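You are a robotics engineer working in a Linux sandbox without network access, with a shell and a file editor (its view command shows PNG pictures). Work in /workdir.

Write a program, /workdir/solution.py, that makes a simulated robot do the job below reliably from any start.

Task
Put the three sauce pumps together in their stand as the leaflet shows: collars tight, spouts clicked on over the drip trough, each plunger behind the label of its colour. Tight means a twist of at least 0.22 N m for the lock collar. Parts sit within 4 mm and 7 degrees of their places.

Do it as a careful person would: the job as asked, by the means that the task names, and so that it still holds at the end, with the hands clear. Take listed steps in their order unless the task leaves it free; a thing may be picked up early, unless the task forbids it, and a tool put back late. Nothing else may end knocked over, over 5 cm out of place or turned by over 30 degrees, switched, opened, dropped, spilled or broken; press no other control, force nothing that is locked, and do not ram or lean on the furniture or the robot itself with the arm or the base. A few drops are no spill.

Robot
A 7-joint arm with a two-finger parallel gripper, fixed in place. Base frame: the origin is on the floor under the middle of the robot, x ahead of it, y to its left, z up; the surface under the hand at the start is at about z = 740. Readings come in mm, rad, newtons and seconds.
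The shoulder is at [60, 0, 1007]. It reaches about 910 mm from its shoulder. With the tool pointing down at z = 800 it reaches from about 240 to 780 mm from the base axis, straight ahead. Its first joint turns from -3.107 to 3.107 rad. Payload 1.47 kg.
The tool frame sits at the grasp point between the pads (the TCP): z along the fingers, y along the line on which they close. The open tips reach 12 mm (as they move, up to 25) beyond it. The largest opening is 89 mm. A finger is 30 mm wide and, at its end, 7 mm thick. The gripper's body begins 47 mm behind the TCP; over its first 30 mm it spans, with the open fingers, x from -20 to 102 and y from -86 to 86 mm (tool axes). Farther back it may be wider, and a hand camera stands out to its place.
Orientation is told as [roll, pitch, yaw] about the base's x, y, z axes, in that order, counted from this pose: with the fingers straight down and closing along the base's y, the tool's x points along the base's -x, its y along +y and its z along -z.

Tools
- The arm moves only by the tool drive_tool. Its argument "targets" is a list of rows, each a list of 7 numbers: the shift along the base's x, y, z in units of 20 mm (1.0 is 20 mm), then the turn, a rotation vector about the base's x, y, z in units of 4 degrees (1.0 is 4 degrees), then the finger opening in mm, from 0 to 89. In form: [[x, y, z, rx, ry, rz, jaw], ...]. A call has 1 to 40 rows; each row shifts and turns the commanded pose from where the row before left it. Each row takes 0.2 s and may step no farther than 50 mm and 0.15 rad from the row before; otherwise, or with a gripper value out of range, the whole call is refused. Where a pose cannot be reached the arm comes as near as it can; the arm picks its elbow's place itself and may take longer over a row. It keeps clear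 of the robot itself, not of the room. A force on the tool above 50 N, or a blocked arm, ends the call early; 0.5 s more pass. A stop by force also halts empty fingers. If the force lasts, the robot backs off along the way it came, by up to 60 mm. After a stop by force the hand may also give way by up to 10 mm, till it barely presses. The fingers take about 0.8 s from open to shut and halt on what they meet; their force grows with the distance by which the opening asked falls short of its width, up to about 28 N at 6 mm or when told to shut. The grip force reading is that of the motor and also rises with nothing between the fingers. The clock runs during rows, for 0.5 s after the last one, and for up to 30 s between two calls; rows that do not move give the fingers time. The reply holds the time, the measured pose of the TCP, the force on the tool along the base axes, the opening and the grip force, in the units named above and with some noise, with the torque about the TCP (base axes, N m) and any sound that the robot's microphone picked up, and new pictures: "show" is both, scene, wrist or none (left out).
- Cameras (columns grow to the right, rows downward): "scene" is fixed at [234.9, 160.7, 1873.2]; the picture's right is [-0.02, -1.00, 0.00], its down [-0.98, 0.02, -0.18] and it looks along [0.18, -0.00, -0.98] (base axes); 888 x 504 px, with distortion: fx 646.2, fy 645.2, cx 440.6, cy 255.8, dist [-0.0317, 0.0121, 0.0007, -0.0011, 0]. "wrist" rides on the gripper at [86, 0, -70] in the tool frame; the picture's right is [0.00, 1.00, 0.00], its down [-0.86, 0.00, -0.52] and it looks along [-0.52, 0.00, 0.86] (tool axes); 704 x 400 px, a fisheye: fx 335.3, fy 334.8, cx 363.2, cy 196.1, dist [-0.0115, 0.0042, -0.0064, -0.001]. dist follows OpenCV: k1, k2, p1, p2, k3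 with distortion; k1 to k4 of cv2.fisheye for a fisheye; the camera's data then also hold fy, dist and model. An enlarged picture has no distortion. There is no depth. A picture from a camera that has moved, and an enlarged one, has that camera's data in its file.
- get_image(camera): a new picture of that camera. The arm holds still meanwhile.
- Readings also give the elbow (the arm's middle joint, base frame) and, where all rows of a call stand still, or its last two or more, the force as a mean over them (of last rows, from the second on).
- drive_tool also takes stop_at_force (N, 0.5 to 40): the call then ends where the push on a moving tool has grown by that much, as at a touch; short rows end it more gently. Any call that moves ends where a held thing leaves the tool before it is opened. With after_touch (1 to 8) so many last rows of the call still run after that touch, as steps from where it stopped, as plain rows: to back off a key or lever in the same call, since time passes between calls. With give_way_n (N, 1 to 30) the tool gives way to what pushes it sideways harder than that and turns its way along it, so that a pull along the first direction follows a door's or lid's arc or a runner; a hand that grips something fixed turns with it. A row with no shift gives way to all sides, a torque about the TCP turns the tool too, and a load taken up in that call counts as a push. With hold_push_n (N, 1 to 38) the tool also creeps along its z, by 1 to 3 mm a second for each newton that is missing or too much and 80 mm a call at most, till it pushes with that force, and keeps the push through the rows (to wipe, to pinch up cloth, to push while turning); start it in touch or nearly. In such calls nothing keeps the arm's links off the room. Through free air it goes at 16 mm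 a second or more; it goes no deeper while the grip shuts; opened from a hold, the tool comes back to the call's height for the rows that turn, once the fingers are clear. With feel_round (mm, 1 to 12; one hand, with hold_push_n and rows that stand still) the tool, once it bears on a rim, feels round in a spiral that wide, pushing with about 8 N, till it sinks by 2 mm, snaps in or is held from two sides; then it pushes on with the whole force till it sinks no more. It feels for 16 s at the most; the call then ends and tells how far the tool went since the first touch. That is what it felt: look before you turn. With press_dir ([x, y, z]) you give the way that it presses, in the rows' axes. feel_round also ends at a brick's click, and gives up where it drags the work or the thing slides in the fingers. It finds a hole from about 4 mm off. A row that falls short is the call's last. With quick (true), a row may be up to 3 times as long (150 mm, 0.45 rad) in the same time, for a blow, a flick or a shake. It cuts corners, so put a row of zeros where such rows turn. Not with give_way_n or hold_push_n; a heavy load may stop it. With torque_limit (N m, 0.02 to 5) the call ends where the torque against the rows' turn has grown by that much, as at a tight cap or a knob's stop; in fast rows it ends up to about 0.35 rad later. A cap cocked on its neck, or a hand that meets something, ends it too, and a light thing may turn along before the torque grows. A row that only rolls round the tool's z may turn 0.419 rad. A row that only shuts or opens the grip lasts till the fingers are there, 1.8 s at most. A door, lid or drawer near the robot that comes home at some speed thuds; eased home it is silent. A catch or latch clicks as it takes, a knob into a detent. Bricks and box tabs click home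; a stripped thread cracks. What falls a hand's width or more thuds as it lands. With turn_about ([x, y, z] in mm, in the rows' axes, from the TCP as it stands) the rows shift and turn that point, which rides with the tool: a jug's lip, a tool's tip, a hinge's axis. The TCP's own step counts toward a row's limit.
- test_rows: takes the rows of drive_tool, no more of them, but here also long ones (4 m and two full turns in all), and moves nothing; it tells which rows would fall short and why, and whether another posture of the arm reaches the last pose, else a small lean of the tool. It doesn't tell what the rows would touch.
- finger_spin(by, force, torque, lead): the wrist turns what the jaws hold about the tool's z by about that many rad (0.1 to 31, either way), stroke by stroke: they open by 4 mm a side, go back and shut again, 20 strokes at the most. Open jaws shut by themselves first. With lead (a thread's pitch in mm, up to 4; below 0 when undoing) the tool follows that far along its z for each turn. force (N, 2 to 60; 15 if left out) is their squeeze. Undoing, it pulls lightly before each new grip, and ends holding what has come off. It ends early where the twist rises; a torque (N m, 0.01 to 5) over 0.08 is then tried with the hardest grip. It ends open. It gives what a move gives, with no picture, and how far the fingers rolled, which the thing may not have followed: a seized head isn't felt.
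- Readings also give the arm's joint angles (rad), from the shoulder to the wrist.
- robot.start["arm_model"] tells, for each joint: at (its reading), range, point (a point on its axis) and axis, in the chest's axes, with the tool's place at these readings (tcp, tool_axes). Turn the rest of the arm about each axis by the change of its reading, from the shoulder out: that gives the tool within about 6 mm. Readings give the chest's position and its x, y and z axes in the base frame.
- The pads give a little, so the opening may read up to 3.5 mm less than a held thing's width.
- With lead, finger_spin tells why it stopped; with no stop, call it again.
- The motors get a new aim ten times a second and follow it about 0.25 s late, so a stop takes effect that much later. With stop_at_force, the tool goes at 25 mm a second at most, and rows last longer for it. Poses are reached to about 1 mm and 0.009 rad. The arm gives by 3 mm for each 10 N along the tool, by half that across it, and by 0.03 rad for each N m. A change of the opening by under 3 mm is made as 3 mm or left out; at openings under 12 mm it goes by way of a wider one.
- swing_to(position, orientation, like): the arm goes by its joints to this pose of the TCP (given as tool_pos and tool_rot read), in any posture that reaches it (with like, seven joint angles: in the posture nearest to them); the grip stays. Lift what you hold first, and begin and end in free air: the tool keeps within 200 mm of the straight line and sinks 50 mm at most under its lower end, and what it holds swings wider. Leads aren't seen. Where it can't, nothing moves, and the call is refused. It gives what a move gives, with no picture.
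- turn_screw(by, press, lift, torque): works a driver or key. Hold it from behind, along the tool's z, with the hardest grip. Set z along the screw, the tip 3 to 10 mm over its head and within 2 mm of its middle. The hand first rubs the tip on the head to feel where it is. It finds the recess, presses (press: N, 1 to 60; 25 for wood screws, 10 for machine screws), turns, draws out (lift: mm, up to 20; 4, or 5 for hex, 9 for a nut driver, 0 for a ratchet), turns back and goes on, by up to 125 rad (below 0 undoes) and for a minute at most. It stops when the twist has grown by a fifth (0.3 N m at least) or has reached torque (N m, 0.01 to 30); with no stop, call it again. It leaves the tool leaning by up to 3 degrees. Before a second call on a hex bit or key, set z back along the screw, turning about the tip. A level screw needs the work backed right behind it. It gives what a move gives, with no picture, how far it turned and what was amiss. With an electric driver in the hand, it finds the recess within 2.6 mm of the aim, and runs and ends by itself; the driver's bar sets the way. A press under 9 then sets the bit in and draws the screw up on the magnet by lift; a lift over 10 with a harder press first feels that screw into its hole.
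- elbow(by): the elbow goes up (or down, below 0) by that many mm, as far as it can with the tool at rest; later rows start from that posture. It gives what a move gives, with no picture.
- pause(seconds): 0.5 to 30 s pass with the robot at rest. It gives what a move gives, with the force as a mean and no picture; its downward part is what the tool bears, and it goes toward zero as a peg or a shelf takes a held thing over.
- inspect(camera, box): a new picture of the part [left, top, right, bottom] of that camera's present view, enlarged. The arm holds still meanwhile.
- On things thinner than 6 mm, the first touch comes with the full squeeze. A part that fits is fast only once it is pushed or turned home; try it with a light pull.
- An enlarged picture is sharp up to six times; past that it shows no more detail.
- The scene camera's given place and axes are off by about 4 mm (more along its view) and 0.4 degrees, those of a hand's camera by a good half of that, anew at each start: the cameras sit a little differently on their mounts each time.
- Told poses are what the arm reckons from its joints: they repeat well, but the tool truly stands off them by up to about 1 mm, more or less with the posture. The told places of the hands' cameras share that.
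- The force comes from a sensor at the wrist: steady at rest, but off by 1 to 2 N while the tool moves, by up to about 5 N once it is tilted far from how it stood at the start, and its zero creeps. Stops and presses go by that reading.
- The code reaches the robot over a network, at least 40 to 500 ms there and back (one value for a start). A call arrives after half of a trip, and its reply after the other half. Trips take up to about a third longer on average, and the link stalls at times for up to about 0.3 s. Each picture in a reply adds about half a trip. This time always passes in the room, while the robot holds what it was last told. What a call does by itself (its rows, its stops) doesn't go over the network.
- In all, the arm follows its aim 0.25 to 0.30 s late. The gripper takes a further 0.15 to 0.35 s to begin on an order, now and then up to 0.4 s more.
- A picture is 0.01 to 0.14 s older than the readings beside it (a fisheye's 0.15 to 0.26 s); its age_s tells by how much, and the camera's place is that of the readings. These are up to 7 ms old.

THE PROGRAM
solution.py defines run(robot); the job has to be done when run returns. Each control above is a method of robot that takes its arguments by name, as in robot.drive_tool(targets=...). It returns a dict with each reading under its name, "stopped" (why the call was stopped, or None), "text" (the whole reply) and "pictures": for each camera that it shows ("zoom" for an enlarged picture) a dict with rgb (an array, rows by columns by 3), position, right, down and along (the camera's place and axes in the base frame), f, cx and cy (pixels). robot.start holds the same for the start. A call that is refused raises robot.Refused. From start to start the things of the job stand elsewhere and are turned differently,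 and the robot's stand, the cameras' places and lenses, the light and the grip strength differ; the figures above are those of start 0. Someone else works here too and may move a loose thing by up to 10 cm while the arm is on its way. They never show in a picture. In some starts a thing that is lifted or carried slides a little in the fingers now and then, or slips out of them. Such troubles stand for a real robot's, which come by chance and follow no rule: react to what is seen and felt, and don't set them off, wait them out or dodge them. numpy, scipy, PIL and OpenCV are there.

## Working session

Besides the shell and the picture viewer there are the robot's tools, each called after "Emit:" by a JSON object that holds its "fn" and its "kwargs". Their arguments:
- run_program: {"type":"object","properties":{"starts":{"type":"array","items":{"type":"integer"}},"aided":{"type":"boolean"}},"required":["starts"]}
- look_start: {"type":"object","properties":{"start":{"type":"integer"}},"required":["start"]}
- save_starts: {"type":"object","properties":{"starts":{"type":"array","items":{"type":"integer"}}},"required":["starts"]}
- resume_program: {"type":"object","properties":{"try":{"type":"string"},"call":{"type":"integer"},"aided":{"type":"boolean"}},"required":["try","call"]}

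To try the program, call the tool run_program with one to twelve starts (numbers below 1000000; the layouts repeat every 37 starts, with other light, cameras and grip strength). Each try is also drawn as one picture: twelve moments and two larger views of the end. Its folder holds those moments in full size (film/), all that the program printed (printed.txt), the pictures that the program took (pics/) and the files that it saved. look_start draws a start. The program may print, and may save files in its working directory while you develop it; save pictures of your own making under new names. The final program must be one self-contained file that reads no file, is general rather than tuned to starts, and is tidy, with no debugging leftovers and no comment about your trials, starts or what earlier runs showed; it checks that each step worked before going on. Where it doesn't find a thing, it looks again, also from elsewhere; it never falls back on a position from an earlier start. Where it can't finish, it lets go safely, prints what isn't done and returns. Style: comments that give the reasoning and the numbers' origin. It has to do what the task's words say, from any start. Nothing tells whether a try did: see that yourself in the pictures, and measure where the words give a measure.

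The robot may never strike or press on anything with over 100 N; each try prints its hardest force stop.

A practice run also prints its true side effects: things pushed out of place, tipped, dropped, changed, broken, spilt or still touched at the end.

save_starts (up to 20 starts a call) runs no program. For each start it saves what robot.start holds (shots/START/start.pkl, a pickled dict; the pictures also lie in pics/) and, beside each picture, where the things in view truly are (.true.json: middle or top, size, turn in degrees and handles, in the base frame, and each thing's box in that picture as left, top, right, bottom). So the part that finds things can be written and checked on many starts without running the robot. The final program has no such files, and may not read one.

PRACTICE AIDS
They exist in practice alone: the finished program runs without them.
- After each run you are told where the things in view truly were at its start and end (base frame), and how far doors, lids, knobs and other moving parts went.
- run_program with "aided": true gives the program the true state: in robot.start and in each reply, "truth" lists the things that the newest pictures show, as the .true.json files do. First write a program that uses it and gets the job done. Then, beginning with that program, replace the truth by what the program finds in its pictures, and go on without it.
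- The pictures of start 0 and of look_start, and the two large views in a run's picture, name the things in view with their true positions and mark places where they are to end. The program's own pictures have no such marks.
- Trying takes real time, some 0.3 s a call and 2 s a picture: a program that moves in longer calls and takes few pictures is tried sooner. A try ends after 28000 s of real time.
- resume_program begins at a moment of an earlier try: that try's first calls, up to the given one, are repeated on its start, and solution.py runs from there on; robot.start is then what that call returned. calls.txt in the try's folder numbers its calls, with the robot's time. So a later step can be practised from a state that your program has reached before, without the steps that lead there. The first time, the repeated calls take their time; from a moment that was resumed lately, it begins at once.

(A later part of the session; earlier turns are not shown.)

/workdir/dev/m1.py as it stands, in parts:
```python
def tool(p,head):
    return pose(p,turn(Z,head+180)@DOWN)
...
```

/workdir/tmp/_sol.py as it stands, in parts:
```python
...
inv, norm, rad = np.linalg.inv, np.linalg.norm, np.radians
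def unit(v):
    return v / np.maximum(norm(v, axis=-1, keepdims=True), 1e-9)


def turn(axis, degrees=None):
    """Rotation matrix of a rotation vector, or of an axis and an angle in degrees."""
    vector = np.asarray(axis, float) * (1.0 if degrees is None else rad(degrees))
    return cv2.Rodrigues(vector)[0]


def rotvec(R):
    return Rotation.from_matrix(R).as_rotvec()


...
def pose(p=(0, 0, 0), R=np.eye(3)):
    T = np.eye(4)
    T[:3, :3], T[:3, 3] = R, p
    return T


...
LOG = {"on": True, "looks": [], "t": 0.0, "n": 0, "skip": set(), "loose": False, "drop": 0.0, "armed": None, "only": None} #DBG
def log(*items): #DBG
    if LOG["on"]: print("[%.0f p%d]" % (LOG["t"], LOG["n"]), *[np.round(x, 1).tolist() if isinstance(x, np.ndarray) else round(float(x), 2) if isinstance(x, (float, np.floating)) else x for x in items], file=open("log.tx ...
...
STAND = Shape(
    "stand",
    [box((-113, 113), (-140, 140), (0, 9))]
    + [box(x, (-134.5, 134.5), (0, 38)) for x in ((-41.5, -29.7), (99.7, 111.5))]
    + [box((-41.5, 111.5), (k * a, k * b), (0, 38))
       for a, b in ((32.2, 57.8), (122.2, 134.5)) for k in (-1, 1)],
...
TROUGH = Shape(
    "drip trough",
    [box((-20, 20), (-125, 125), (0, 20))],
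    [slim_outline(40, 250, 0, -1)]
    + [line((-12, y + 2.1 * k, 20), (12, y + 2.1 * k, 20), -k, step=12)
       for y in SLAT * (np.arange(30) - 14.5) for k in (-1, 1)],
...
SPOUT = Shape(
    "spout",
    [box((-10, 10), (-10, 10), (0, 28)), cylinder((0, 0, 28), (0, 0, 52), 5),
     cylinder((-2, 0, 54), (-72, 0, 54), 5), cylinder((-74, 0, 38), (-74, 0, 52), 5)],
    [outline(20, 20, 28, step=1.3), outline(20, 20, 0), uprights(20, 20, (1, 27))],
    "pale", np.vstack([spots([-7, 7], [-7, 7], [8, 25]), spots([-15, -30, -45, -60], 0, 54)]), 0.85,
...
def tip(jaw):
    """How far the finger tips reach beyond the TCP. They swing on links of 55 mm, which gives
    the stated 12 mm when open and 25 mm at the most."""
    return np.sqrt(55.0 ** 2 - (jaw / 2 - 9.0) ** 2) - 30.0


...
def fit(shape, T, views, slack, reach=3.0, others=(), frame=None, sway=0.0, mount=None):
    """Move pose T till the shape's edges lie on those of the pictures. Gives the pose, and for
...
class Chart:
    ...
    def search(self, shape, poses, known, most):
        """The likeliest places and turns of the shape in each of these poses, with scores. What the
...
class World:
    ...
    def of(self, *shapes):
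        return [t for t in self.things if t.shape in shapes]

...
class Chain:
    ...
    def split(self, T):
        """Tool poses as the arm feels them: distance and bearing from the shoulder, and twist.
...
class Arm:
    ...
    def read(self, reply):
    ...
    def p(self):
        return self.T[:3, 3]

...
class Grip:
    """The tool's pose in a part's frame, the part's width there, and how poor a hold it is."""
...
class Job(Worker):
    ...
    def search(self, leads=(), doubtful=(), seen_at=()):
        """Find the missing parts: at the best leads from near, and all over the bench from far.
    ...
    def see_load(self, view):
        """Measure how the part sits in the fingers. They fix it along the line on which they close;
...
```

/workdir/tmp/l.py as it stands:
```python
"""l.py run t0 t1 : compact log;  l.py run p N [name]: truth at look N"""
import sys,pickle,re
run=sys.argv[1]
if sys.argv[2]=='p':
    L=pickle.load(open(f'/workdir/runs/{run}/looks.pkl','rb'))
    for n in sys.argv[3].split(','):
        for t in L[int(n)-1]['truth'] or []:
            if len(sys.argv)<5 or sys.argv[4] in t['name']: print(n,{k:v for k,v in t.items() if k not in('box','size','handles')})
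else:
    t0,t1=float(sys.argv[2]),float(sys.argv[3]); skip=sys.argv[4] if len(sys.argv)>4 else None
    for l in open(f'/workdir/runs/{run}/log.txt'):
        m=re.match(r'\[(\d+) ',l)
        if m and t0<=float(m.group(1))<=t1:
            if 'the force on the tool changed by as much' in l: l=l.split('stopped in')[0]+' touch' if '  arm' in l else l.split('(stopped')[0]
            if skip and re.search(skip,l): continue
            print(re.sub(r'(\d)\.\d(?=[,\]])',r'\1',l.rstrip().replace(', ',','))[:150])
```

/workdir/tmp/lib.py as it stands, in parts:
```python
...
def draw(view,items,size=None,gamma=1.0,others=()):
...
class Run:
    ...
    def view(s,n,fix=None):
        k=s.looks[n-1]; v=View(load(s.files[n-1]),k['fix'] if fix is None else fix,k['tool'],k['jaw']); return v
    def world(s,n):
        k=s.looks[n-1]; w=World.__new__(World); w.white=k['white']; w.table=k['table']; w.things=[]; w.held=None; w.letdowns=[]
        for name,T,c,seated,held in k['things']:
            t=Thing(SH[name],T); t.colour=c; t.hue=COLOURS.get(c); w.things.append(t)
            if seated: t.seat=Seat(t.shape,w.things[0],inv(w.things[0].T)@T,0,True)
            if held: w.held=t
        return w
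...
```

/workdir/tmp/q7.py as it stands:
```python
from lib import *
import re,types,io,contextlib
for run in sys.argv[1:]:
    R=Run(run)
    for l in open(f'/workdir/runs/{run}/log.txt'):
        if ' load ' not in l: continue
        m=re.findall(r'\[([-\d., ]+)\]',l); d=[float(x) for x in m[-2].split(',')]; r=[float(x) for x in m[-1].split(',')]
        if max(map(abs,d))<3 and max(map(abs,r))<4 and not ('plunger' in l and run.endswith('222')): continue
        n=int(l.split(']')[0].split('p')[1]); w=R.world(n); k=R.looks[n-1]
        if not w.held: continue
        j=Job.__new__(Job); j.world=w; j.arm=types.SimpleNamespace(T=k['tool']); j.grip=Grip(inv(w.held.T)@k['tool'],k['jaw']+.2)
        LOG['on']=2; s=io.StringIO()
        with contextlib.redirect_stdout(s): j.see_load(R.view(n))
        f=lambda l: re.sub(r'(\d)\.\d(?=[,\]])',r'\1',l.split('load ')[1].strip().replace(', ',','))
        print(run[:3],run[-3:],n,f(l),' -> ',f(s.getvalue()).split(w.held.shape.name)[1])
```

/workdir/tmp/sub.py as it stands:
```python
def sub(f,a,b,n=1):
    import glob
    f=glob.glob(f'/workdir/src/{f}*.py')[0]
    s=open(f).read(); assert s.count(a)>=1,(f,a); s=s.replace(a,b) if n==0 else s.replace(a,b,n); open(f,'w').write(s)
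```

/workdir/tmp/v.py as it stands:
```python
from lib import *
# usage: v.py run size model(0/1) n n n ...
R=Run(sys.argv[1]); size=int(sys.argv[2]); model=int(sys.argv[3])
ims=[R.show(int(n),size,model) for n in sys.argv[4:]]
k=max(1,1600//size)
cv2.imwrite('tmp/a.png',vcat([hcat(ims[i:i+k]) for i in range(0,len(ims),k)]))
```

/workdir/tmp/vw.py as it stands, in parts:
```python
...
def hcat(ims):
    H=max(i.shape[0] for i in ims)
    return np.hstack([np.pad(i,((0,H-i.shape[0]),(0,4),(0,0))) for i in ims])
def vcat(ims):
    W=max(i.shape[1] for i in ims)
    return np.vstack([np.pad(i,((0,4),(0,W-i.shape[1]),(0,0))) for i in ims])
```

View /workdir/tmp/a.png

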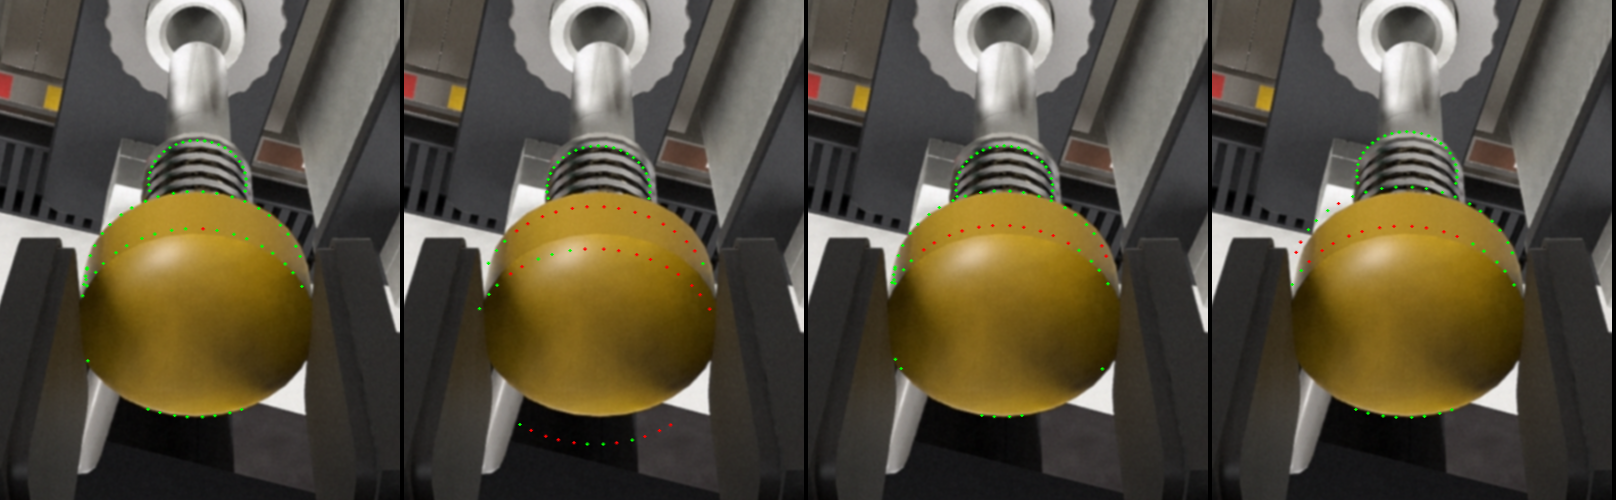

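```bash
cd /workdir/tmp; cat > e4.py <<'E'
from sub import sub
sub('70_','doubt = min(0.01 * moved[2], 0.1) + min(0.025 * norm(moved[:2]), 0.12)','doubt = min(0.008 * moved[2] + 0.025 * max(norm(moved[:2]) - 1, 0), 0.18)')
sub('70_','slides = [6 * sag, 11 * sag] + [-7 * X, 7 * X] * (shape is not TROUGH)','slides = [5 * sag, 9 * sag, 13 * sag] + [-7 * X, 7 * X] * (shape is not TROUGH)')
sub('70_','if max(seen.score for seen in sightings) < 0.8:','if gripped.score < 0.8 and max(seen.score for seen in sightings) < 0.95:')
E
python3 e4.py; python3 q7.py $(cd ../runs; ls -d 018_* 019_start1[78]*) > a.txt 2>&1 & python3 q7.py $(cd ../runs; ls -d 019_start19* 019_start2* 020_*) > b.txt 2>&1; wait; cat a.txt b.txt | python3 -c "
import sys,re
for l in sys.stdin:
    m=[[float(x) for x in g.split(',')] for g in re.findall(r'\[([-\d.,]+)\]',l)]
    if len(m)<4 or max(abs(a-b) for a,b in zip(m[0]+m[1],m[2]+m[3]))>1.5: print(l.strip()[:150])
"
```

```text
018 163 93 spout 0.91 0.93 [-6,-0,3] [-1,3,-0]  ->   0.91 0.91 [0,-0,0] [-0,0,0]
018 166 72 collar 0.94 0.96 [4,-2,-1] [-0,1,-0]  ->   0.91 0.91 [2,-2,0] [-0,-0,0]
018 166 80 spout 0.93 0.96 [5,-0,-3] [-0,0,0]  ->   0.92 0.92 [1,0,0] [-0,0,0]
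018 171 22 jar 0.93 0.94 [3,-0,0] [0,-1,-0]  ->   0.91 0.91 [-0,-0,-0] [0,-0,-0]
018 174 44 barrel 1.03 1.04 [-3,1,1] [0,0,-0]  ->   1.01 1.01 [-1,1,-0] [0,0,-0]
019 188 133 brown plunger 0.61 0.76 [-2,1,4] [1,7,0]  ->   0.58 0.78 [-0,1,4] [0,-0,0]
019 201 83 spout 0.87 0.88 [8,-0,-6] [0,12,-0]  ->   0.84 0.84 [-1,0,1] [0,-1,-0]
020 222 82 spout 0.7 0.75 [7,0,-2] [-1,-5,-0]  ->   0.67 0.81 [-3,0,3] [0,37,-0]
020 222 90 yellow plunger 0.92 1.09 [6,0,-1] [-0,-4,0]  ->   0.93 1.16 [-1,0,12] [0,1,-0]
020 228 14 drip trough 0.84 0.9 [-8,-1,-2] [0,0,-0]  ->   0.83 0.83 [-0,-0,-0] [-0,-0,0]
020 228 103 spout 0.97 0.99 [-4,0,0] [0,2,-0]  ->   0.93 0.93 [-2,0,2] [-0,-2,-0]
020 253 83 spout 0.89 0.93 [-5,-0,0] [0,3,-0]  ->   0.89 0.89 [0,-0,-1] [0,0,-0]
020 253 84 spout 0.99 1.05 [-2,-0,4] [-0,-6,-0]  ->   1.0 1.0 [-0,0,-0] [-0,-0,-0]
020 253 105 spout 0.88 0.97 [-5,-0,2] [-0,-1,-0]  ->   0.89 0.89 [-1,-0,-1] [0,-1,-0]
020 253 106 spout 0.89 0.96 [5,0,-4] [0,-0,0]  ->   0.9 0.9 [-0,0,0] [-0,0,-0]
```

```bash
cd /workdir; python3 tmp/l.py 020_start222 1020 1085 | head -20; cd tmp; cat > q9.py <<'E'
from lib import *
import types
ims=[]
for run,n in (('020_start222',82),('020_start253',103),('020_start227',111)):
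    R=Run(run); w=R.world(n); k=R.looks[n-1]; v=R.view(n); T0=w.held.T
    j=Job.__new__(Job); j.world=w; j.arm=types.SimpleNamespace(T=k['tool']); j.grip=Grip(inv(w.held.T)@k['tool'],k['jaw']+.2); LOG['on']=2
    j.see_load(R.view(n)); ims.append(vcat([draw(v,[(SPOUT,T0)],520),draw(v,[(SPOUT,w.held.T)],520)]))
cv2.imwrite('/workdir/tmp/a.png',hcat(ims))
E
python3 q9.py
```

```text
[1024 p78]   arm [493,139,907] 20.0 [0,-0,0]  touch
[1024 p78] lowered [0,0,1] [0,-0,0]
[1026 p78]   arm [493,139,906] 20.0 [0,-0,-1]  touch
[1026 p78] pushed 12 0 [0,0,-1] heard: snap
[1030 p79] sits? spout 1.09 [-0,0,-1] 0.17 -0.48
[1030 p79] plan spout [458,-144,777] final [496,49,866] 0.0 cost 4.84 w 20 34.0 lean 10 10 twist 17 -3
[1034 p80] refined spout 1.0 [458,-146,777] [0,-1,0] 0.21
[1039 p81] refined spout 1.03 [458,-146,777] [-0,-0,-0] 0.33
[1049 p81] gripped [0,0,-0] 20.0 [0,0,0]
[1054 p82] load spout 0.7 0.75 [7,0,-2] [-1,-5,-0]
[1054 p82] base lid 1.13 [0,-0,-0] 1.81
[1063 p82]   arm [486,46,913] 20.0 [-0,-0,-0]  touch
[1063 p82] firmer [2,-0,11] [-0,-0,-0]
[1064 p82]   arm [485,46,905] 20.0 [-0,-0,0]  touch
[1064 p82] lowered [2,-0,3] [-0,-0,0]
[1066 p82]   arm [485,46,905] 20.0 [0,-0,0]  touch
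[1066 p82] pushed 12 0 [-0,0,-0]
[1068 p82]   arm [486,47,904] 20.0 [0,-0,0]  touch
[1068 p82] pushed 19 0 [0,0,-1]
[1072 p82]   arm [483,46,902] 20.0 [-0,0,0]  touch
[0 p0] load spout 0.67 0.81 [-3.2, 0.8, 3.9] [0.2, 37.0, -0.1]
[0 p0] load spout 0.88 0.89 [-7.3, -0.1, 4.5] [-0.8, -3.0, 0.0]
[0 p0] load spout 0.62 0.92 [-2.3, 0.4, -2.9] [-0.6, -17.0, 0.2]
```

View /workdir/tmp/a.png

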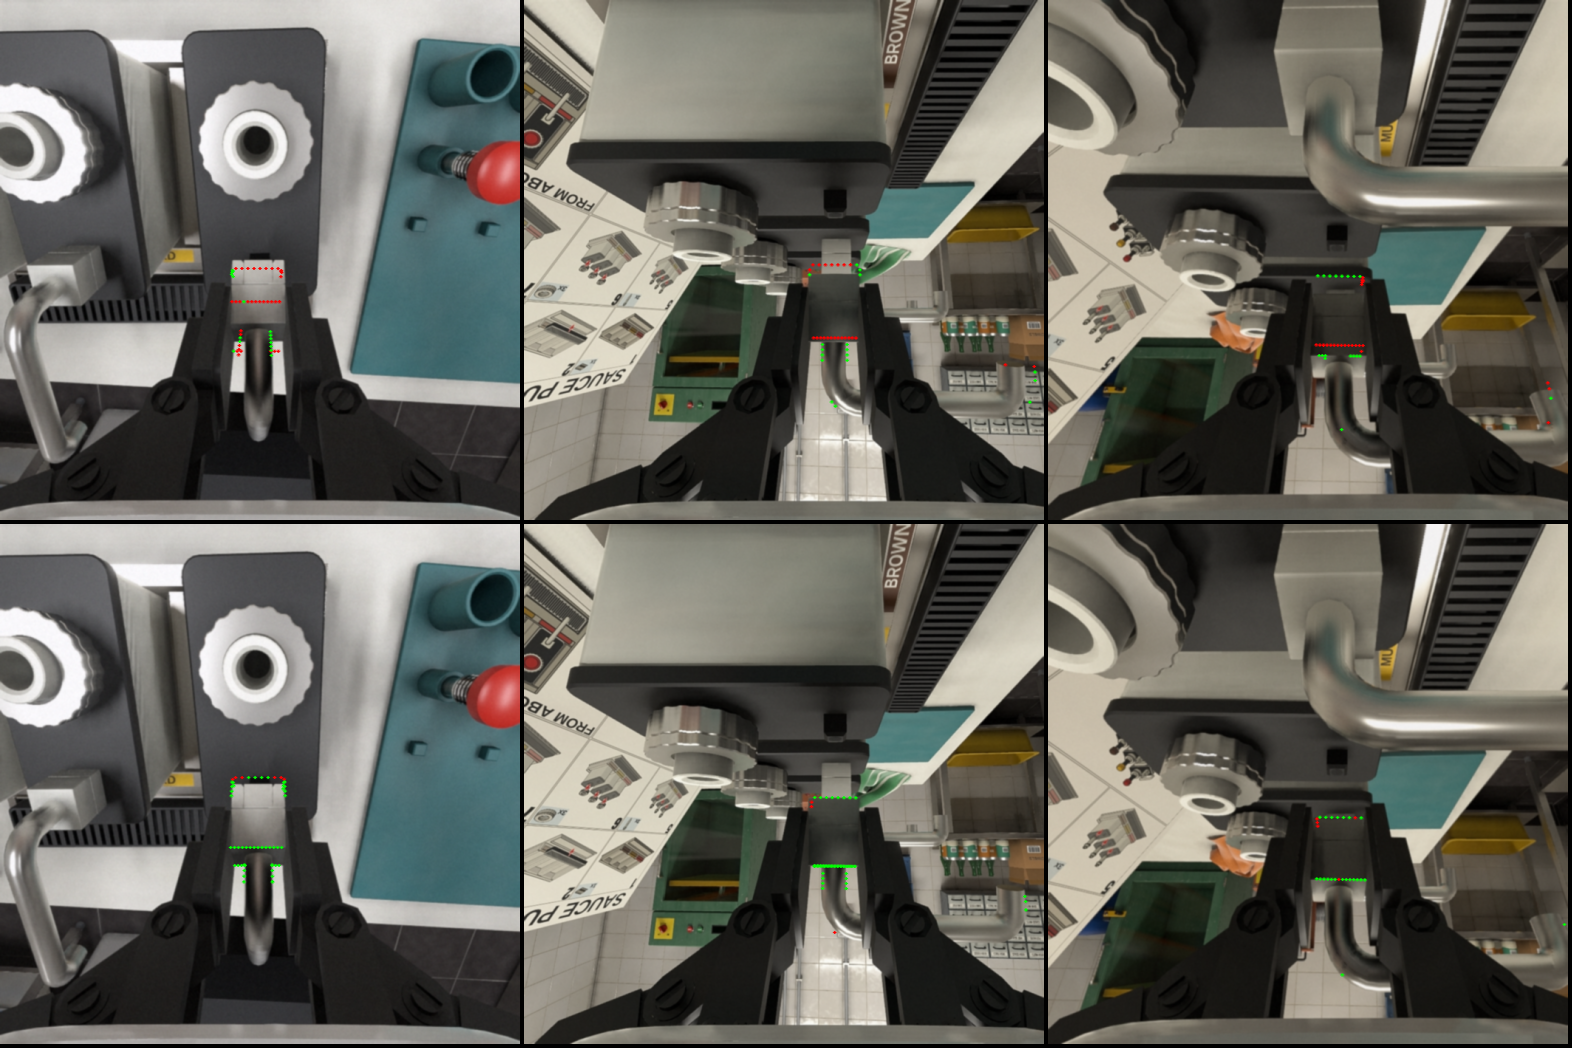

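```bash
cd /workdir; python3 tmp/l.py 020_start222 1072 1090 | head -8; cd tmp; cat > q10.py <<'E'
from lib import *
R=Run('020_start222'); n=82; w=R.world(n); k=R.looks[n-1]; v=R.view(n); t=w.held; tool=k['tool']
frame=tool@pose((tip(20)-8)*Z); ims=[]; sag=-unit(tool[2,:3]*[1,0,1])
out=[]
for s in (0,3,5,7,9,13):
  for spin in (0,-10,10,-22,22,36):
    start=frame@pose(s*sag,turn(Y,spin))@inv(frame)@t.T
    T,sup=fit(SPOUT,start,[v],[3.75,1,3.75,1,6.25,.6],4.0,frame=frame)
    d=inv(frame)@T@inv(t.T)@frame
    out.append((round(sup.mean()/SPOUT.par,2),s,spin,len(sup),d[:3,3].round(1),np.degrees(rotvec(d[:3,:3])).round(),T))
out.sort(key=lambda o:-o[0])
for o in out[:14]: print(o[:-1])
for o in out:
    if o[2]==0: print('   ',o[:-1])
c=lambda it: draw(v,it,1300)[600:1150,480:820]
s4=frame@pose(4.5*sag)@inv(frame)@t.T
cv2.imwrite('/workdir/tmp/a.png',hcat([c([]),c([(SPOUT,s4)])]+[c([(SPOUT,o[-1])]) for o in out if o[1:3] in ((5,0),(3,0))]))
E
python3 q10.py
```

```text
[1072 p82]   arm [483,46,902] 20.0 [-0,0,0]  touch
[1072 p82] pushed 21 6 [-2,0,-3]
[1077 p82] pushed 21 -6 [6,0,-4]
[1082 p82] pushed 21 12 [-1,0,-10]
[1084 p82]   arm [488,47,893] 20.0 [4,0,6]  ['heard: snap']
[1088 p83] sits? spout 1.11 [0,1,-1] 0.2 -1.21
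[1088 p83] plan red plunger [547,-85,794] final [539,232,847] 0.0 cost 0.98 w 34 48.0 lean 0 0 twist -5 -6
(np.float64(1.0), 3, 36, 51, array([-3. ,  0.8,  3.8]), array([ 0., 37., -0.]))
(np.float64(0.99), 0, 36, 50, array([-2.9,  0.8,  3.7]), array([ 0., 37., -0.]))
(np.float64(0.99), 5, 36, 52, array([-3.2,  0.8,  3.9]), array([ 0., 37., -0.]))
(np.float64(0.99), 7, 36, 52, array([-3.3,  0.8,  4. ]), array([ 0., 37., -0.]))
(np.float64(0.94), 0, -10, 44, array([ 2.2, -0.2,  1.9]), array([ -0., -26.,  -0.]))
(np.float64(0.94), 5, 22, 48, array([-3. ,  0.6,  0.5]), array([-0., 27., -0.]))
(np.float64(0.94), 9, 36, 57, array([-10.4,   1.1,  11. ]), array([-1., 35., -0.]))
(np.float64(0.93), 0, -22, 42, array([ 2.4, -0.2,  1.7]), array([ -0., -26.,  -0.]))
(np.float64(0.93), 0, 22, 47, array([-1.4,  0.6, -1.7]), array([-0., 25., -0.]))
(np.float64(0.93), 3, -22, 42, array([ 2.2, -0.2,  1.9]), array([ -0., -26.,   0.]))
(np.float64(0.93), 3, 22, 47, array([-2.9,  0.6,  0.3]), array([-0., 27., -0.]))
(np.float64(0.93), 5, -22, 42, array([ 2.1, -0.3,  2. ]), array([ -0., -26.,  -0.]))
(np.float64(0.93), 7, -22, 43, array([ 2. , -0.3,  2.2]), array([ -0., -26.,  -0.]))
(np.float64(0.92), 9, -22, 42, array([ 1.9, -0.2,  2.3]), array([ -0., -26.,   0.]))
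    (np.float64(0.87), 0, 0, 82, array([ 7.6,  0.1, -2.4]), array([-1., -5., -0.]))
    (np.float64(0.87), 3, 0, 79, array([ 7.2,  0.1, -1.8]), array([-1., -5., -0.]))
    (np.float64(0.82), 5, 0, 71, array([5. , 0.3, 1.4]), array([-1., -4., -0.]))
    (np.float64(0.77), 7, 0, 70, array([2.7, 0.7, 5.3]), array([-1., -5., -0.]))
    (np.float64(0.75), 9, 0, 72, array([1.7, 0.8, 6.8]), array([-1., -5., -0.]))
    (np.float64(0.71), 13, 0, 74, array([0.1, 1. , 9. ]), array([-1., -4., -0.]))
```

View /workdir/tmp/a.png

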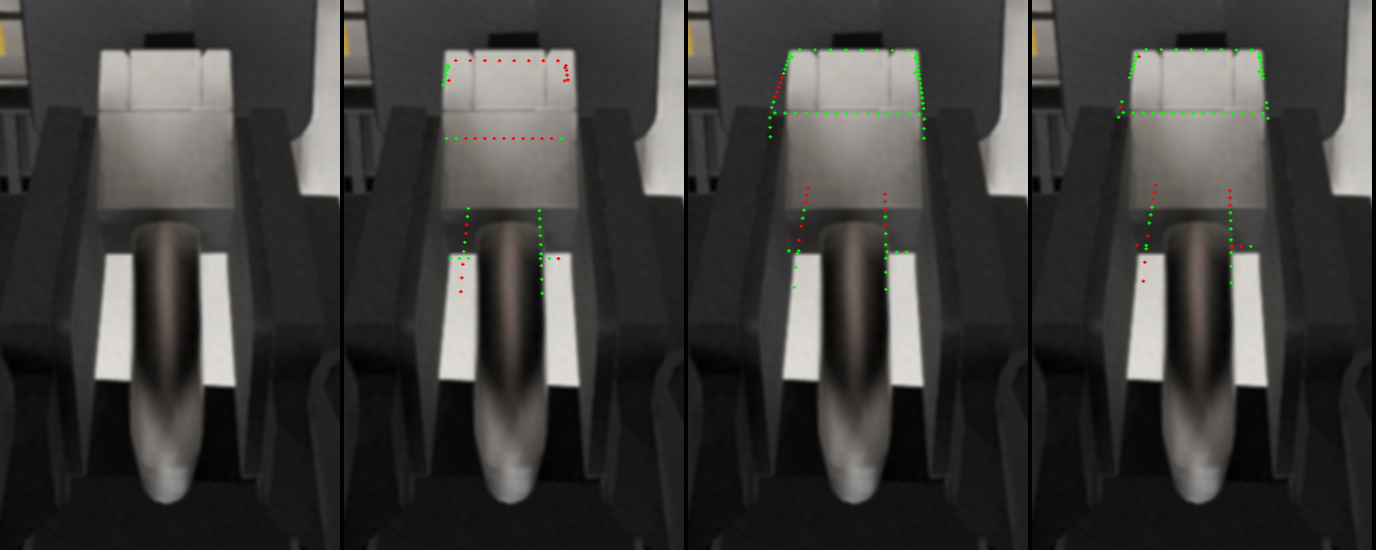

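```bash
cd /workdir; python3 tmp/l.py 020_start227 40 330 'sits\?.* 0.0 \[0,0,0|  arm|base|stand' | cut -c1-125 | head -70; echo; python3 tmp/l.py 020_start256 60 200 'sits\?.* 0.0 \[0,0,0|  arm|base' | cut -c1-125 | head -30
```

```text
[70 p8] refined drip trough 0.76 [610,68,757] [-3,2,0] 0.22
[75 p9] refined drip trough 0.79 [610,68,757] [0,0,-0] 0.21
[85 p9] gripped [0,-0,-0] 40.0 [-0,0,-0]
[94 p10] load drip trough 0.94 0.94 [1,-1,-0] [-0,0,0]
[103 p10] lowered [-0,-0,1] [0,0,0]
[107 p11] sits? drip trough 0.71 [-1,-0,-1] 0.32 0.06
[107 p11] plan jar [211,563,802] final [433,316,748] 0.0 cost 1.03 w 56 70.0 lean 0 0 twist -27 4
[113 p12] refined jar 1.27 [211,561,802] [0,-1,0] 0.11
[113 p12] TROUBLE the spout is not where it was
[121 p15] gone? jar [211,562,802] 1.24
[121 p15] gone? spout [199,565,782] 0.34
[121 p15] sits? drip trough 1.15 [-0,-1,-0] 0.73 -0.07
[121 p15] sits? jar 0.39 [3,-0,-1] 1.38 0.57
[121 p15] sits? jar 0.59 [-0,0,-1] 4.16 0.17
[121 p15] sits? jar 0.0 [0,0,0] 0.0 0.0
[121 p15] found jar [210,562,802] 0.86 1.24
[121 p15] found spout [207,415,762] 21.58 0.69
[121 p15] examined [199,565,782] missing [] 207.2
[121 p15] plan spout [207,415,762] REST [530,-19,749] 0.39 cost 2.57 w 10 24.0 lean 15 15 twist -28 46
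[154 p16] refined spout 0.91 [208,414,757] [1,-1,-5] 30.71
[158 p17] refined spout 0.71 [213,418,758] [4,3,0] 24.72
[168 p17] gripped [0,0,0] 0.0 [-0,-0,-0]
[171 p17] TROUBLE the fingers did not close on the spout
[186 p20] gone? spout [215,415,753] 0.49
[186 p20] sits? drip trough 1.0 [-0,-1,-1] 0.11 0.06
[186 p20] examined [213,418,758] missing ['spout'] 350.72
[186 p20] lead spout [223,339,794] 4.41
[234 p23] sits? drip trough 1.03 [-0,-1,-1] 0.08 0.13
[234 p23] examined [223,339,794] missing ['spout'] 496.31
[234 p23] lead spout [289,442,773] 4.1
[274 p26] sits? drip trough 1.03 [-0,-0,-1] 0.8 -0.03
[274 p26] examined [289,442,773] missing ['spout'] 630.61
[274 p26] lead spout [362,361,769] 3.6
[317 p29] sits? drip trough 0.99 [-1,-0,-2] 1.23 0.05
[317 p29] found spout [455,194,775] 3.44 0.9
[317 p29] examined [362,361,769] missing [] 634.67
[317 p29] plan jar [145,621,803] final [433,316,748] 0.0 cost 1.05 w 56 70.0 lean 0 0 twist -34 4
[327 p30] refined jar 1.3 [146,621,802] [0,-0,-0] 0.16

[85 p11] found barrel [660,315,754] 87.2 0.92
[85 p11] examined [661,315,753] missing [] 57.48
[85 p11] plan drip trough [611,69,757] final [289,304,748] 0.06 cost 4.95 w 40 54.0 lean 0 0 twist 38 80
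[92 p12] refined drip trough 0.85 [610,69,757] [-1,-0,-0] 0.12
[98 p13] refined drip trough 0.48 [627,86,757] [16,17,-0] 0.09
[98 p13] TROUBLE the drip trough is not as it was seen before
[111 p16] gone? drip trough [620,94,758] 0.82
[111 p16] sits? drip trough 0.0 [0,0,0] 0.06 0.0
[111 p16] found drip trough [615,99,757] 0.07 0.95
[111 p16] examined [627,86,757] missing [] 87.94
[111 p16] plan drip trough [615,99,757] final [289,304,748] 0.06 cost 6.34 w 40 54.0 lean 0 0 twist 35 80
[142 p17] refined drip trough 0.84 [613,98,757] [-1,-0,0] 0.15
[148 p18] refined drip trough 0.85 [613,98,757] [-0,-0,0] 0.06
[157 p18] gripped [0,0,0] 40.0 [-0,-0,0]
[165 p18] TROUBLE the drip trough slipped out of the fingers
[186 p21] sits? drip trough 0.99 [-0,-0,-2] 0.63 0.11
[186 p21] found drip trough [289,304,758] 0.06 0
[186 p21] examined [290,304,816] missing [] 92.01
[186 p21] plan jar [234,585,802] final [439,320,748] 0.06 cost 1.03 w 56 70.0 lean 0 0 twist -27 3
[192 p22] refined jar 1.28 [234,584,802] [0,-1,0] 0.11
[196 p23] refined jar 1.22 [233,584,803] [-0,0,0] 0.12
```

```bash
cd /workdir; python3 tmp/l.py 020_start227 0 69 'sits\?.* 0.0 \[0,0,0|  arm|base' | cut -c1-125 | tail -22; python3 tmp/v.py 020_start227 780 0 2 3 4 13
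```

```text
[33 p7] found leaflet [506,537,874] 0.14 1.12
[33 p7] found basket [911,88,784] 0.13 1.12
[33 p7] found jar [211,562,802] 0.27 1.15
[33 p7] found jar [95,753,802] 0.03 1.18
[33 p7] found jar [145,622,802] 0.19 1.12
[33 p7] found lid [104,439,762] 0.24 0.96
[33 p7] found lid [-18,569,762] 0.14 0.92
[33 p7] found lid [45,510,762] 0.11 0.85
[33 p7] found drip trough [613,65,757] 0.18 0.98
[33 p7] found red plunger [517,257,794] 0.34 1.21
[33 p7] found yellow plunger [561,214,794] 0.22 1.19
[33 p7] found brown plunger [605,170,794] 0.32 0.98
[33 p7] found barrel [675,50,804] 0.27 0.92
[33 p7] found barrel [773,185,804] 0.42 0.9
[33 p7] found barrel [689,250,804] 0.07 0.87
[33 p7] found collar [476,41,755] 0.13 1.04
[33 p7] found collar [432,85,755] 0.14 1.03
[33 p7] found collar [389,129,755] 0.28 1.01
[33 p7] found spout [543,107,774] 5.65 0.79
[33 p7] found spout [499,150,777] 0.05 0.77
[33 p7] found spout [199,565,781] 5.01 0.7
[33 p7] plan drip trough [613,65,757] final [283,298,748] 0.11 cost 5.14 w 40 54.0 lean 15 15 twist 39 -100
```

View /workdir/tmp/a.png

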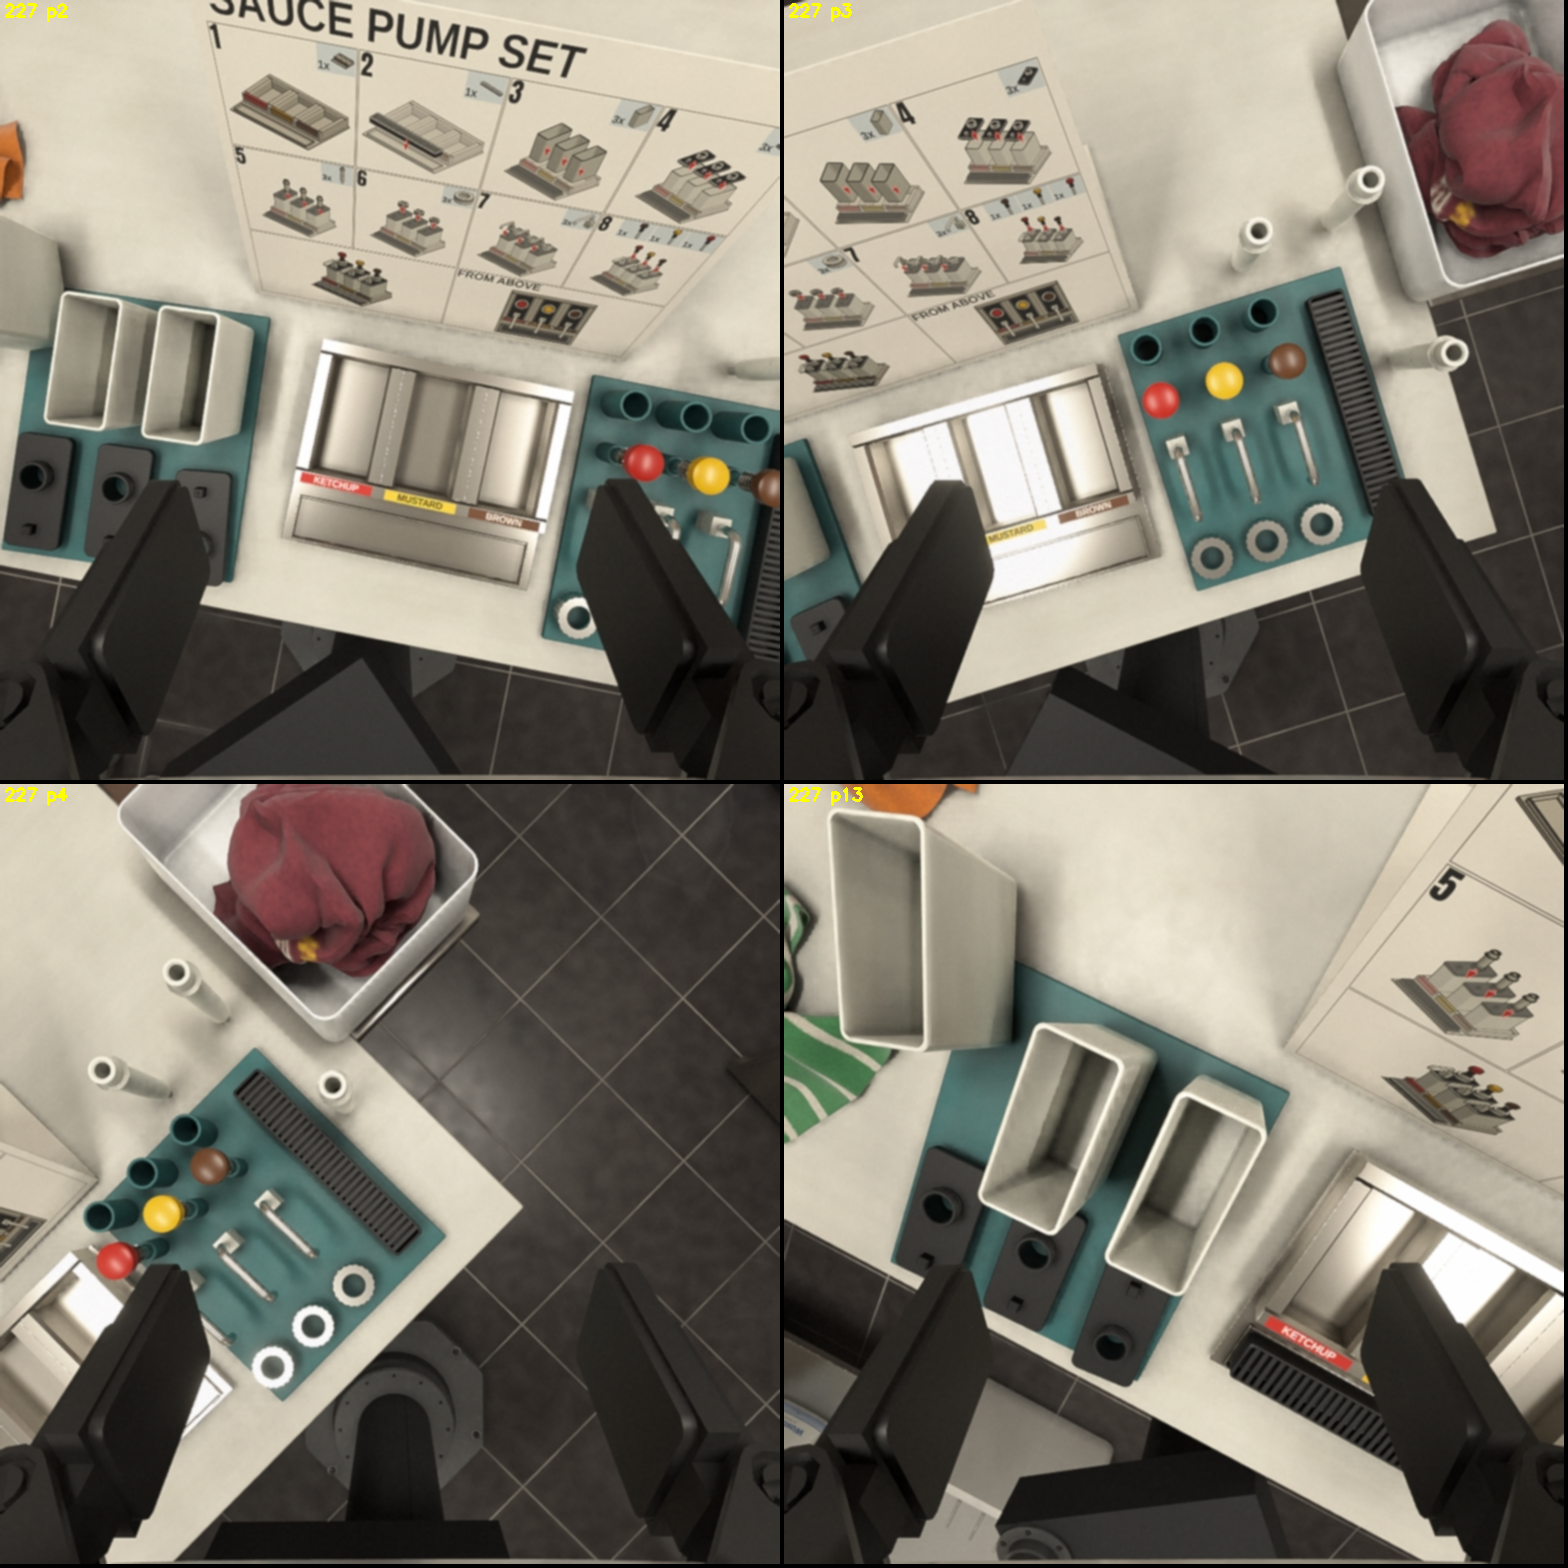

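```bash
cd /workdir; cat > tmp/q11.py <<'E'
import glob,re
rows=[]
for f in sorted(glob.glob('runs/0[12]*_start*/log.txt')):
    if f[5:8]<'016': continue
    L=open(f).read().split('\n'); planned=False
    for i,l in enumerate(L):
        if 'examined' in l or 'lead' in l or ' plan ' in l: planned=True
        m=re.match(r'\[(\d+) p(\d+)\] found (.*) \[(.*)\] (\S+) (\S+)',l)
        if m and planned and float(m[6])>0 and float(m[6])<0.86:
            name=m[3].split()[-1]; p=[float(x) for x in m[4].split(',')]; res='?'
            for j in range(i+1,len(L)):
                x=L[j]; q=re.search(r'\] (plan|gone\?) .*?'+name+r' \[([^\]]*)\]',x)
                if q and sum((a-float(b))**2 for a,b in zip(p,q[2].split(',')))<25**2:
                    if q[1]=='gone?': res='gone '+x.split()[-1]; break
                    for y in L[j+1:j+12]:
                        if 'TROUBLE' in y: res=y.split('TROUBLE')[1][:45]; break
                        if ' load ' in y: res='ok'; break
                    break
            rows.append((name,float(m[6]),f[5:8]+'/'+f.split('start')[1][:3],m[2],round(float(m[5])),res))
for r in sorted(rows): print(*r)
E
python3 tmp/q11.py | cut -c1-100 | awk '{printf "%s | ", $0; if (NR%2==0) print ""}' | head -70
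```

```text
barrel 0.64 016/138 377 86 ? | barrel 0.65 016/138 157 101 gone 0.65 | 
barrel 0.69 016/111 245 83 ok | barrel 0.69 016/142 104 1 ? | 
barrel 0.7 016/138 112 98 gone 0.65 | barrel 0.7 016/138 196 74 gone 0.96 | 
barrel 0.71 016/136 198 37 ok | barrel 0.72 019/188 17 0 ok | 
barrel 0.73 016/138 118 73 gone 0.97 | barrel 0.73 016/138 310 91 gone 0.47 | 
barrel 0.73 016/138 343 89 gone 0.71 | barrel 0.76 019/176 58 0 ok | 
barrel 0.76 019/183 12 0 ok | barrel 0.77 016/111 19 3 ok | 
barrel 0.77 016/136 156 99 gone 0.78 | barrel 0.78 016/136 167 99 gone 0.26 | 
barrel 0.82 018/163 57 0 ok | barrel 0.84 019/176 46 0 ok | 
collar 0.68 016/111 124 69  the fingers stopped 28 mm short of the colla | collar 0.68 016/138 249 79 gone 0.54 | 
collar 0.69 016/111 42 89 gone 0.42 | collar 0.69 016/133 468 63  the fingers did not close on the collar | 
collar 0.7 016/115 80 87 gone 0.44 | collar 0.71 016/115 41 82 gone 0.71 | 
collar 0.71 016/133 479 93 ? | collar 0.72 016/115 80 87 gone 0.36 | 
collar 0.72 016/138 257 100 gone 0.71 | collar 0.73 016/133 259 84 gone 0.63 | 
collar 0.73 016/136 88 90  the collar is not as it was seen before | collar 0.74 016/111 19 3 ok | 
collar 0.74 016/136 92 90 ok | collar 0.74 016/145 238 90 ? | 
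collar 0.75 016/133 425 94  the fingers did not close on the collar | collar 0.78 016/133 405 62  the collar is not as it was seen before | 
collar 0.79 016/111 83 88 ? | collar 0.79 016/115 24 90  the collar is not as it was seen before | 
collar 0.79 016/115 33 91  the fingers did not close on the collar | collar 0.79 016/115 44 88  the fingers did not close on the collar | 
collar 0.79 016/133 513 89 ? | collar 0.8 016/115 91 88 ? | 
collar 0.81 016/133 460 113 gone 0.35 | collar 0.81 016/138 246 96 gone 0.72 | 
collar 0.82 016/127 90 92 ? | collar 0.85 016/130 90 89 gone 0.64 | 
collar 0.85 016/133 320 88 gone 0.44 | jar 0.68 020/234 65 96 ? | 
jar 0.78 016/122 117 86 ? | lid 0.55 016/145 228 91  the lid needs another plan | 
lid 0.61 016/145 192 92  the lid needs another plan | lid 0.64 016/136 178 170 gone 0.36 | 
lid 0.69 016/145 308 178 ? | lid 0.71 016/145 147 94 gone 0.73 | 
lid 0.71 016/145 177 94 gone 0.4 | lid 0.76 016/115 47 178 gone 0.35 | 
lid 0.76 020/234 54 67 gone 0.08 | lid 0.76 020/234 78 68 ? | 
lid 0.82 016/138 322 6  the lid is not as it was seen before | plunger 0.6 019/196 203 95 gone 0.54 | 
plunger 0.61 020/222 183 16 gone 0.29 | plunger 0.64 020/222 208 7  the yellow plunger is not as it was seen bef | 
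plunger 0.65 019/196 125 6  the brown plunger is not as it was seen befo | plunger 0.67 020/222 266 62 ? | 
plunger 0.68 016/144 169 135 gone 0.67 | plunger 0.69 016/144 170 45 gone 0.7 | 
plunger 0.69 016/144 171 156 gone 0.68 | plunger 0.69 019/196 182 65 gone 0.46 | 
plunger 0.7 016/133 485 45 ? | plunger 0.7 016/144 168 93 gone 0.6 | 
plunger 0.7 016/144 183 81 ok | plunger 0.7 020/222 224 4  the yellow plunger is not as it was seen bef | 
plunger 0.71 016/133 306 138 ? | plunger 0.71 016/133 471 136 ? | 
plunger 0.72 019/188 10 82 gone 0.71 | plunger 0.72 019/188 26 82 ok | 
plunger 0.72 019/196 148 67  the plunger is not as it was seen before | plunger 0.72 020/222 149 97 gone 0.5 | 
plunger 0.74 016/144 179 81  the red plunger is not as it was seen before | plunger 0.75 016/133 408 115 gone 1.04 | 
plunger 0.75 020/222 241 70 gone 0.42 | plunger 0.76 019/188 104 91 ok | 
plunger 0.79 016/144 167 72 gone 0.72 | plunger 0.79 019/181 10 88  the plunger is not as it was seen before | 
plunger 0.79 019/188 111 83 ok | plunger 0.79 019/196 162 72  the fingers did not close on the plunger | 
plunger 0.79 020/222 127 80 gone 0.7 | plunger 0.8 016/136 279 82 ok | 
plunger 0.8 019/188 122 82  the brown plunger slipped out of the fingers | plunger 0.83 016/133 391 107 gone 0.99 | 
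plunger 0.83 019/196 227 82 ? | plunger 0.84 016/144 11 64 gone 0.64 | 
plunger 0.85 016/122 9 82 ok | spout 0.62 016/111 124 13  the fingers did not close on the spout | 
spout 0.62 016/133 292 3  the fingers did not close on the spout | spout 0.63 016/111 124 7 gone 0.31 | 
spout 0.63 016/111 56 7 gone 0.28 | spout 0.64 016/111 56 10  the spout is not as it was seen before | 
spout 0.68 016/111 482 99 ok | spout 0.69 020/227 15 22  the fingers did not close on the spout | 
spout 0.7 016/111 138 0  the fingers did not close on the spout | spout 0.7 016/111 220 76 gone 0.02 | 
spout 0.71 016/115 52 0 gone 0.68 | spout 0.71 016/127 90 7  the arm does not reach there | 
spout 0.71 016/136 62 3 ok | spout 0.71 016/142 104 109 ? | 
spout 0.71 016/142 35 6  the spout slipped out of the fingers | spout 0.71 016/145 245 24 ok | 
spout 0.71 020/234 72 12 ? | spout 0.72 016/111 164 9 gone 0.0 | 
spout 0.72 016/111 327 3 gone 0.01 | spout 0.72 016/111 83 22 gone 0.27 | 
spout 0.72 016/142 115 25 ok | spout 0.72 016/142 32 5 gone 0.71 | 
spout 0.73 016/111 286 4 gone 0.68 | spout 0.73 016/133 415 4  the spout is not as it was seen before | 
spout 0.73 016/136 65 4 ok | spout 0.73 016/142 12 5 ok | 
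spout 0.74 016/111 351 24 ok | spout 0.74 016/111 462 27 ok | 
spout 0.74 016/133 160 26 ? | spout 0.74 016/133 306 90  the fingers did not close on the spout | 
spout 0.74 016/133 489 4  the fingers did not close on the spout | spout 0.74 016/145 290 27 ok | 
spout 0.74 020/227 94 108 ok | spout 0.74 020/234 48 6 gone 0.7 | 
spout 0.75 016/111 502 94 ok | spout 0.75 016/111 88 0 gone 0.63 | 
spout 0.75 016/133 247 90 gone 0.35 | spout 0.76 016/111 115 0 gone 0.27 | 
spout 0.76 016/111 47 8 gone 0.3 | spout 0.76 016/111 524 89 ? | 
spout 0.76 016/136 104 102 ? | spout 0.76 016/136 114 8 ? | 
spout 0.76 019/188 26 4 ok | spout 0.76 020/253 90 97 ok | 
spout 0.77 016/142 12 4 ok | spout 0.77 020/228 100 26 ok | 
spout 0.78 016/111 306 131  the spout is not as it was seen before | spout 0.78 016/133 205 109  the fingers stopped 16 mm short of the spout | 
spout 0.78 020/253 110 29 ok | spout 0.79 016/145 283 27 ok | 
```

```bash
cd /workdir; grep -h "gripped.* [23]\.[0-9] " runs/0{18,19,20}_start*/log.txt | wc -l; for f in runs/0{18,19,20}_start*/log.txt; do grep -A7 "gripped.*\] [23]\.[0-9] " $f | grep "load\|lowered" | head -2 | sed "s|^|${f:5:12} |"; done; cd tmp; cat > q12.py <<'E'
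from lib import *
R=Run('020_start244'); ims=[]
for n,m in ((22,23),(24,24)):
    v=R.view(n); w=R.world(m); t=w.held
    T=R.looks[n-1]['tool']@inv(R.looks[m-1]['tool'])@t.T
    ims.append(draw(v,[(t.shape,T),(STAND,w.of(STAND)[0].T)],780))
cv2.imwrite('/workdir/tmp/a.png',hcat(ims))
E
python3 q12.py
```

```text
5
018_start163 [246 p21] load jar 1.16 1.16 [0.2, -0.1, -0.1] [-0.0, 0.2, -0.3]
018_start163 [259 p21] lowered [-0.4, -0.1, -1.9] [-0.9, -0.9, 0.1]
019_start196 [216 p25] load jar 1.2 1.2 [-0.4, -1.1, 0.2] [0.4, -0.9, 0.1]
019_start196 [228 p25] lowered [0.2, 0.6, -1.1] [-1.7, 0.7, -0.4]
020_start226 [280 p28] load jar 1.11 1.11 [-0.3, -0.8, -1.7] [0.6, -0.5, -0.0]
020_start226 [290 p28] lowered [0.1, 0.3, 1.2] [-0.6, -0.4, -0.3]
020_start244 [211 p22] load jar 1.0 1.0 [4.1, -0.8, -0.6] [-0.7, -0.9, -0.2]
020_start244 [219 p22] lowered [0.5, -0.0, 32.5] [-0.3, 0.5, 0.6]
```

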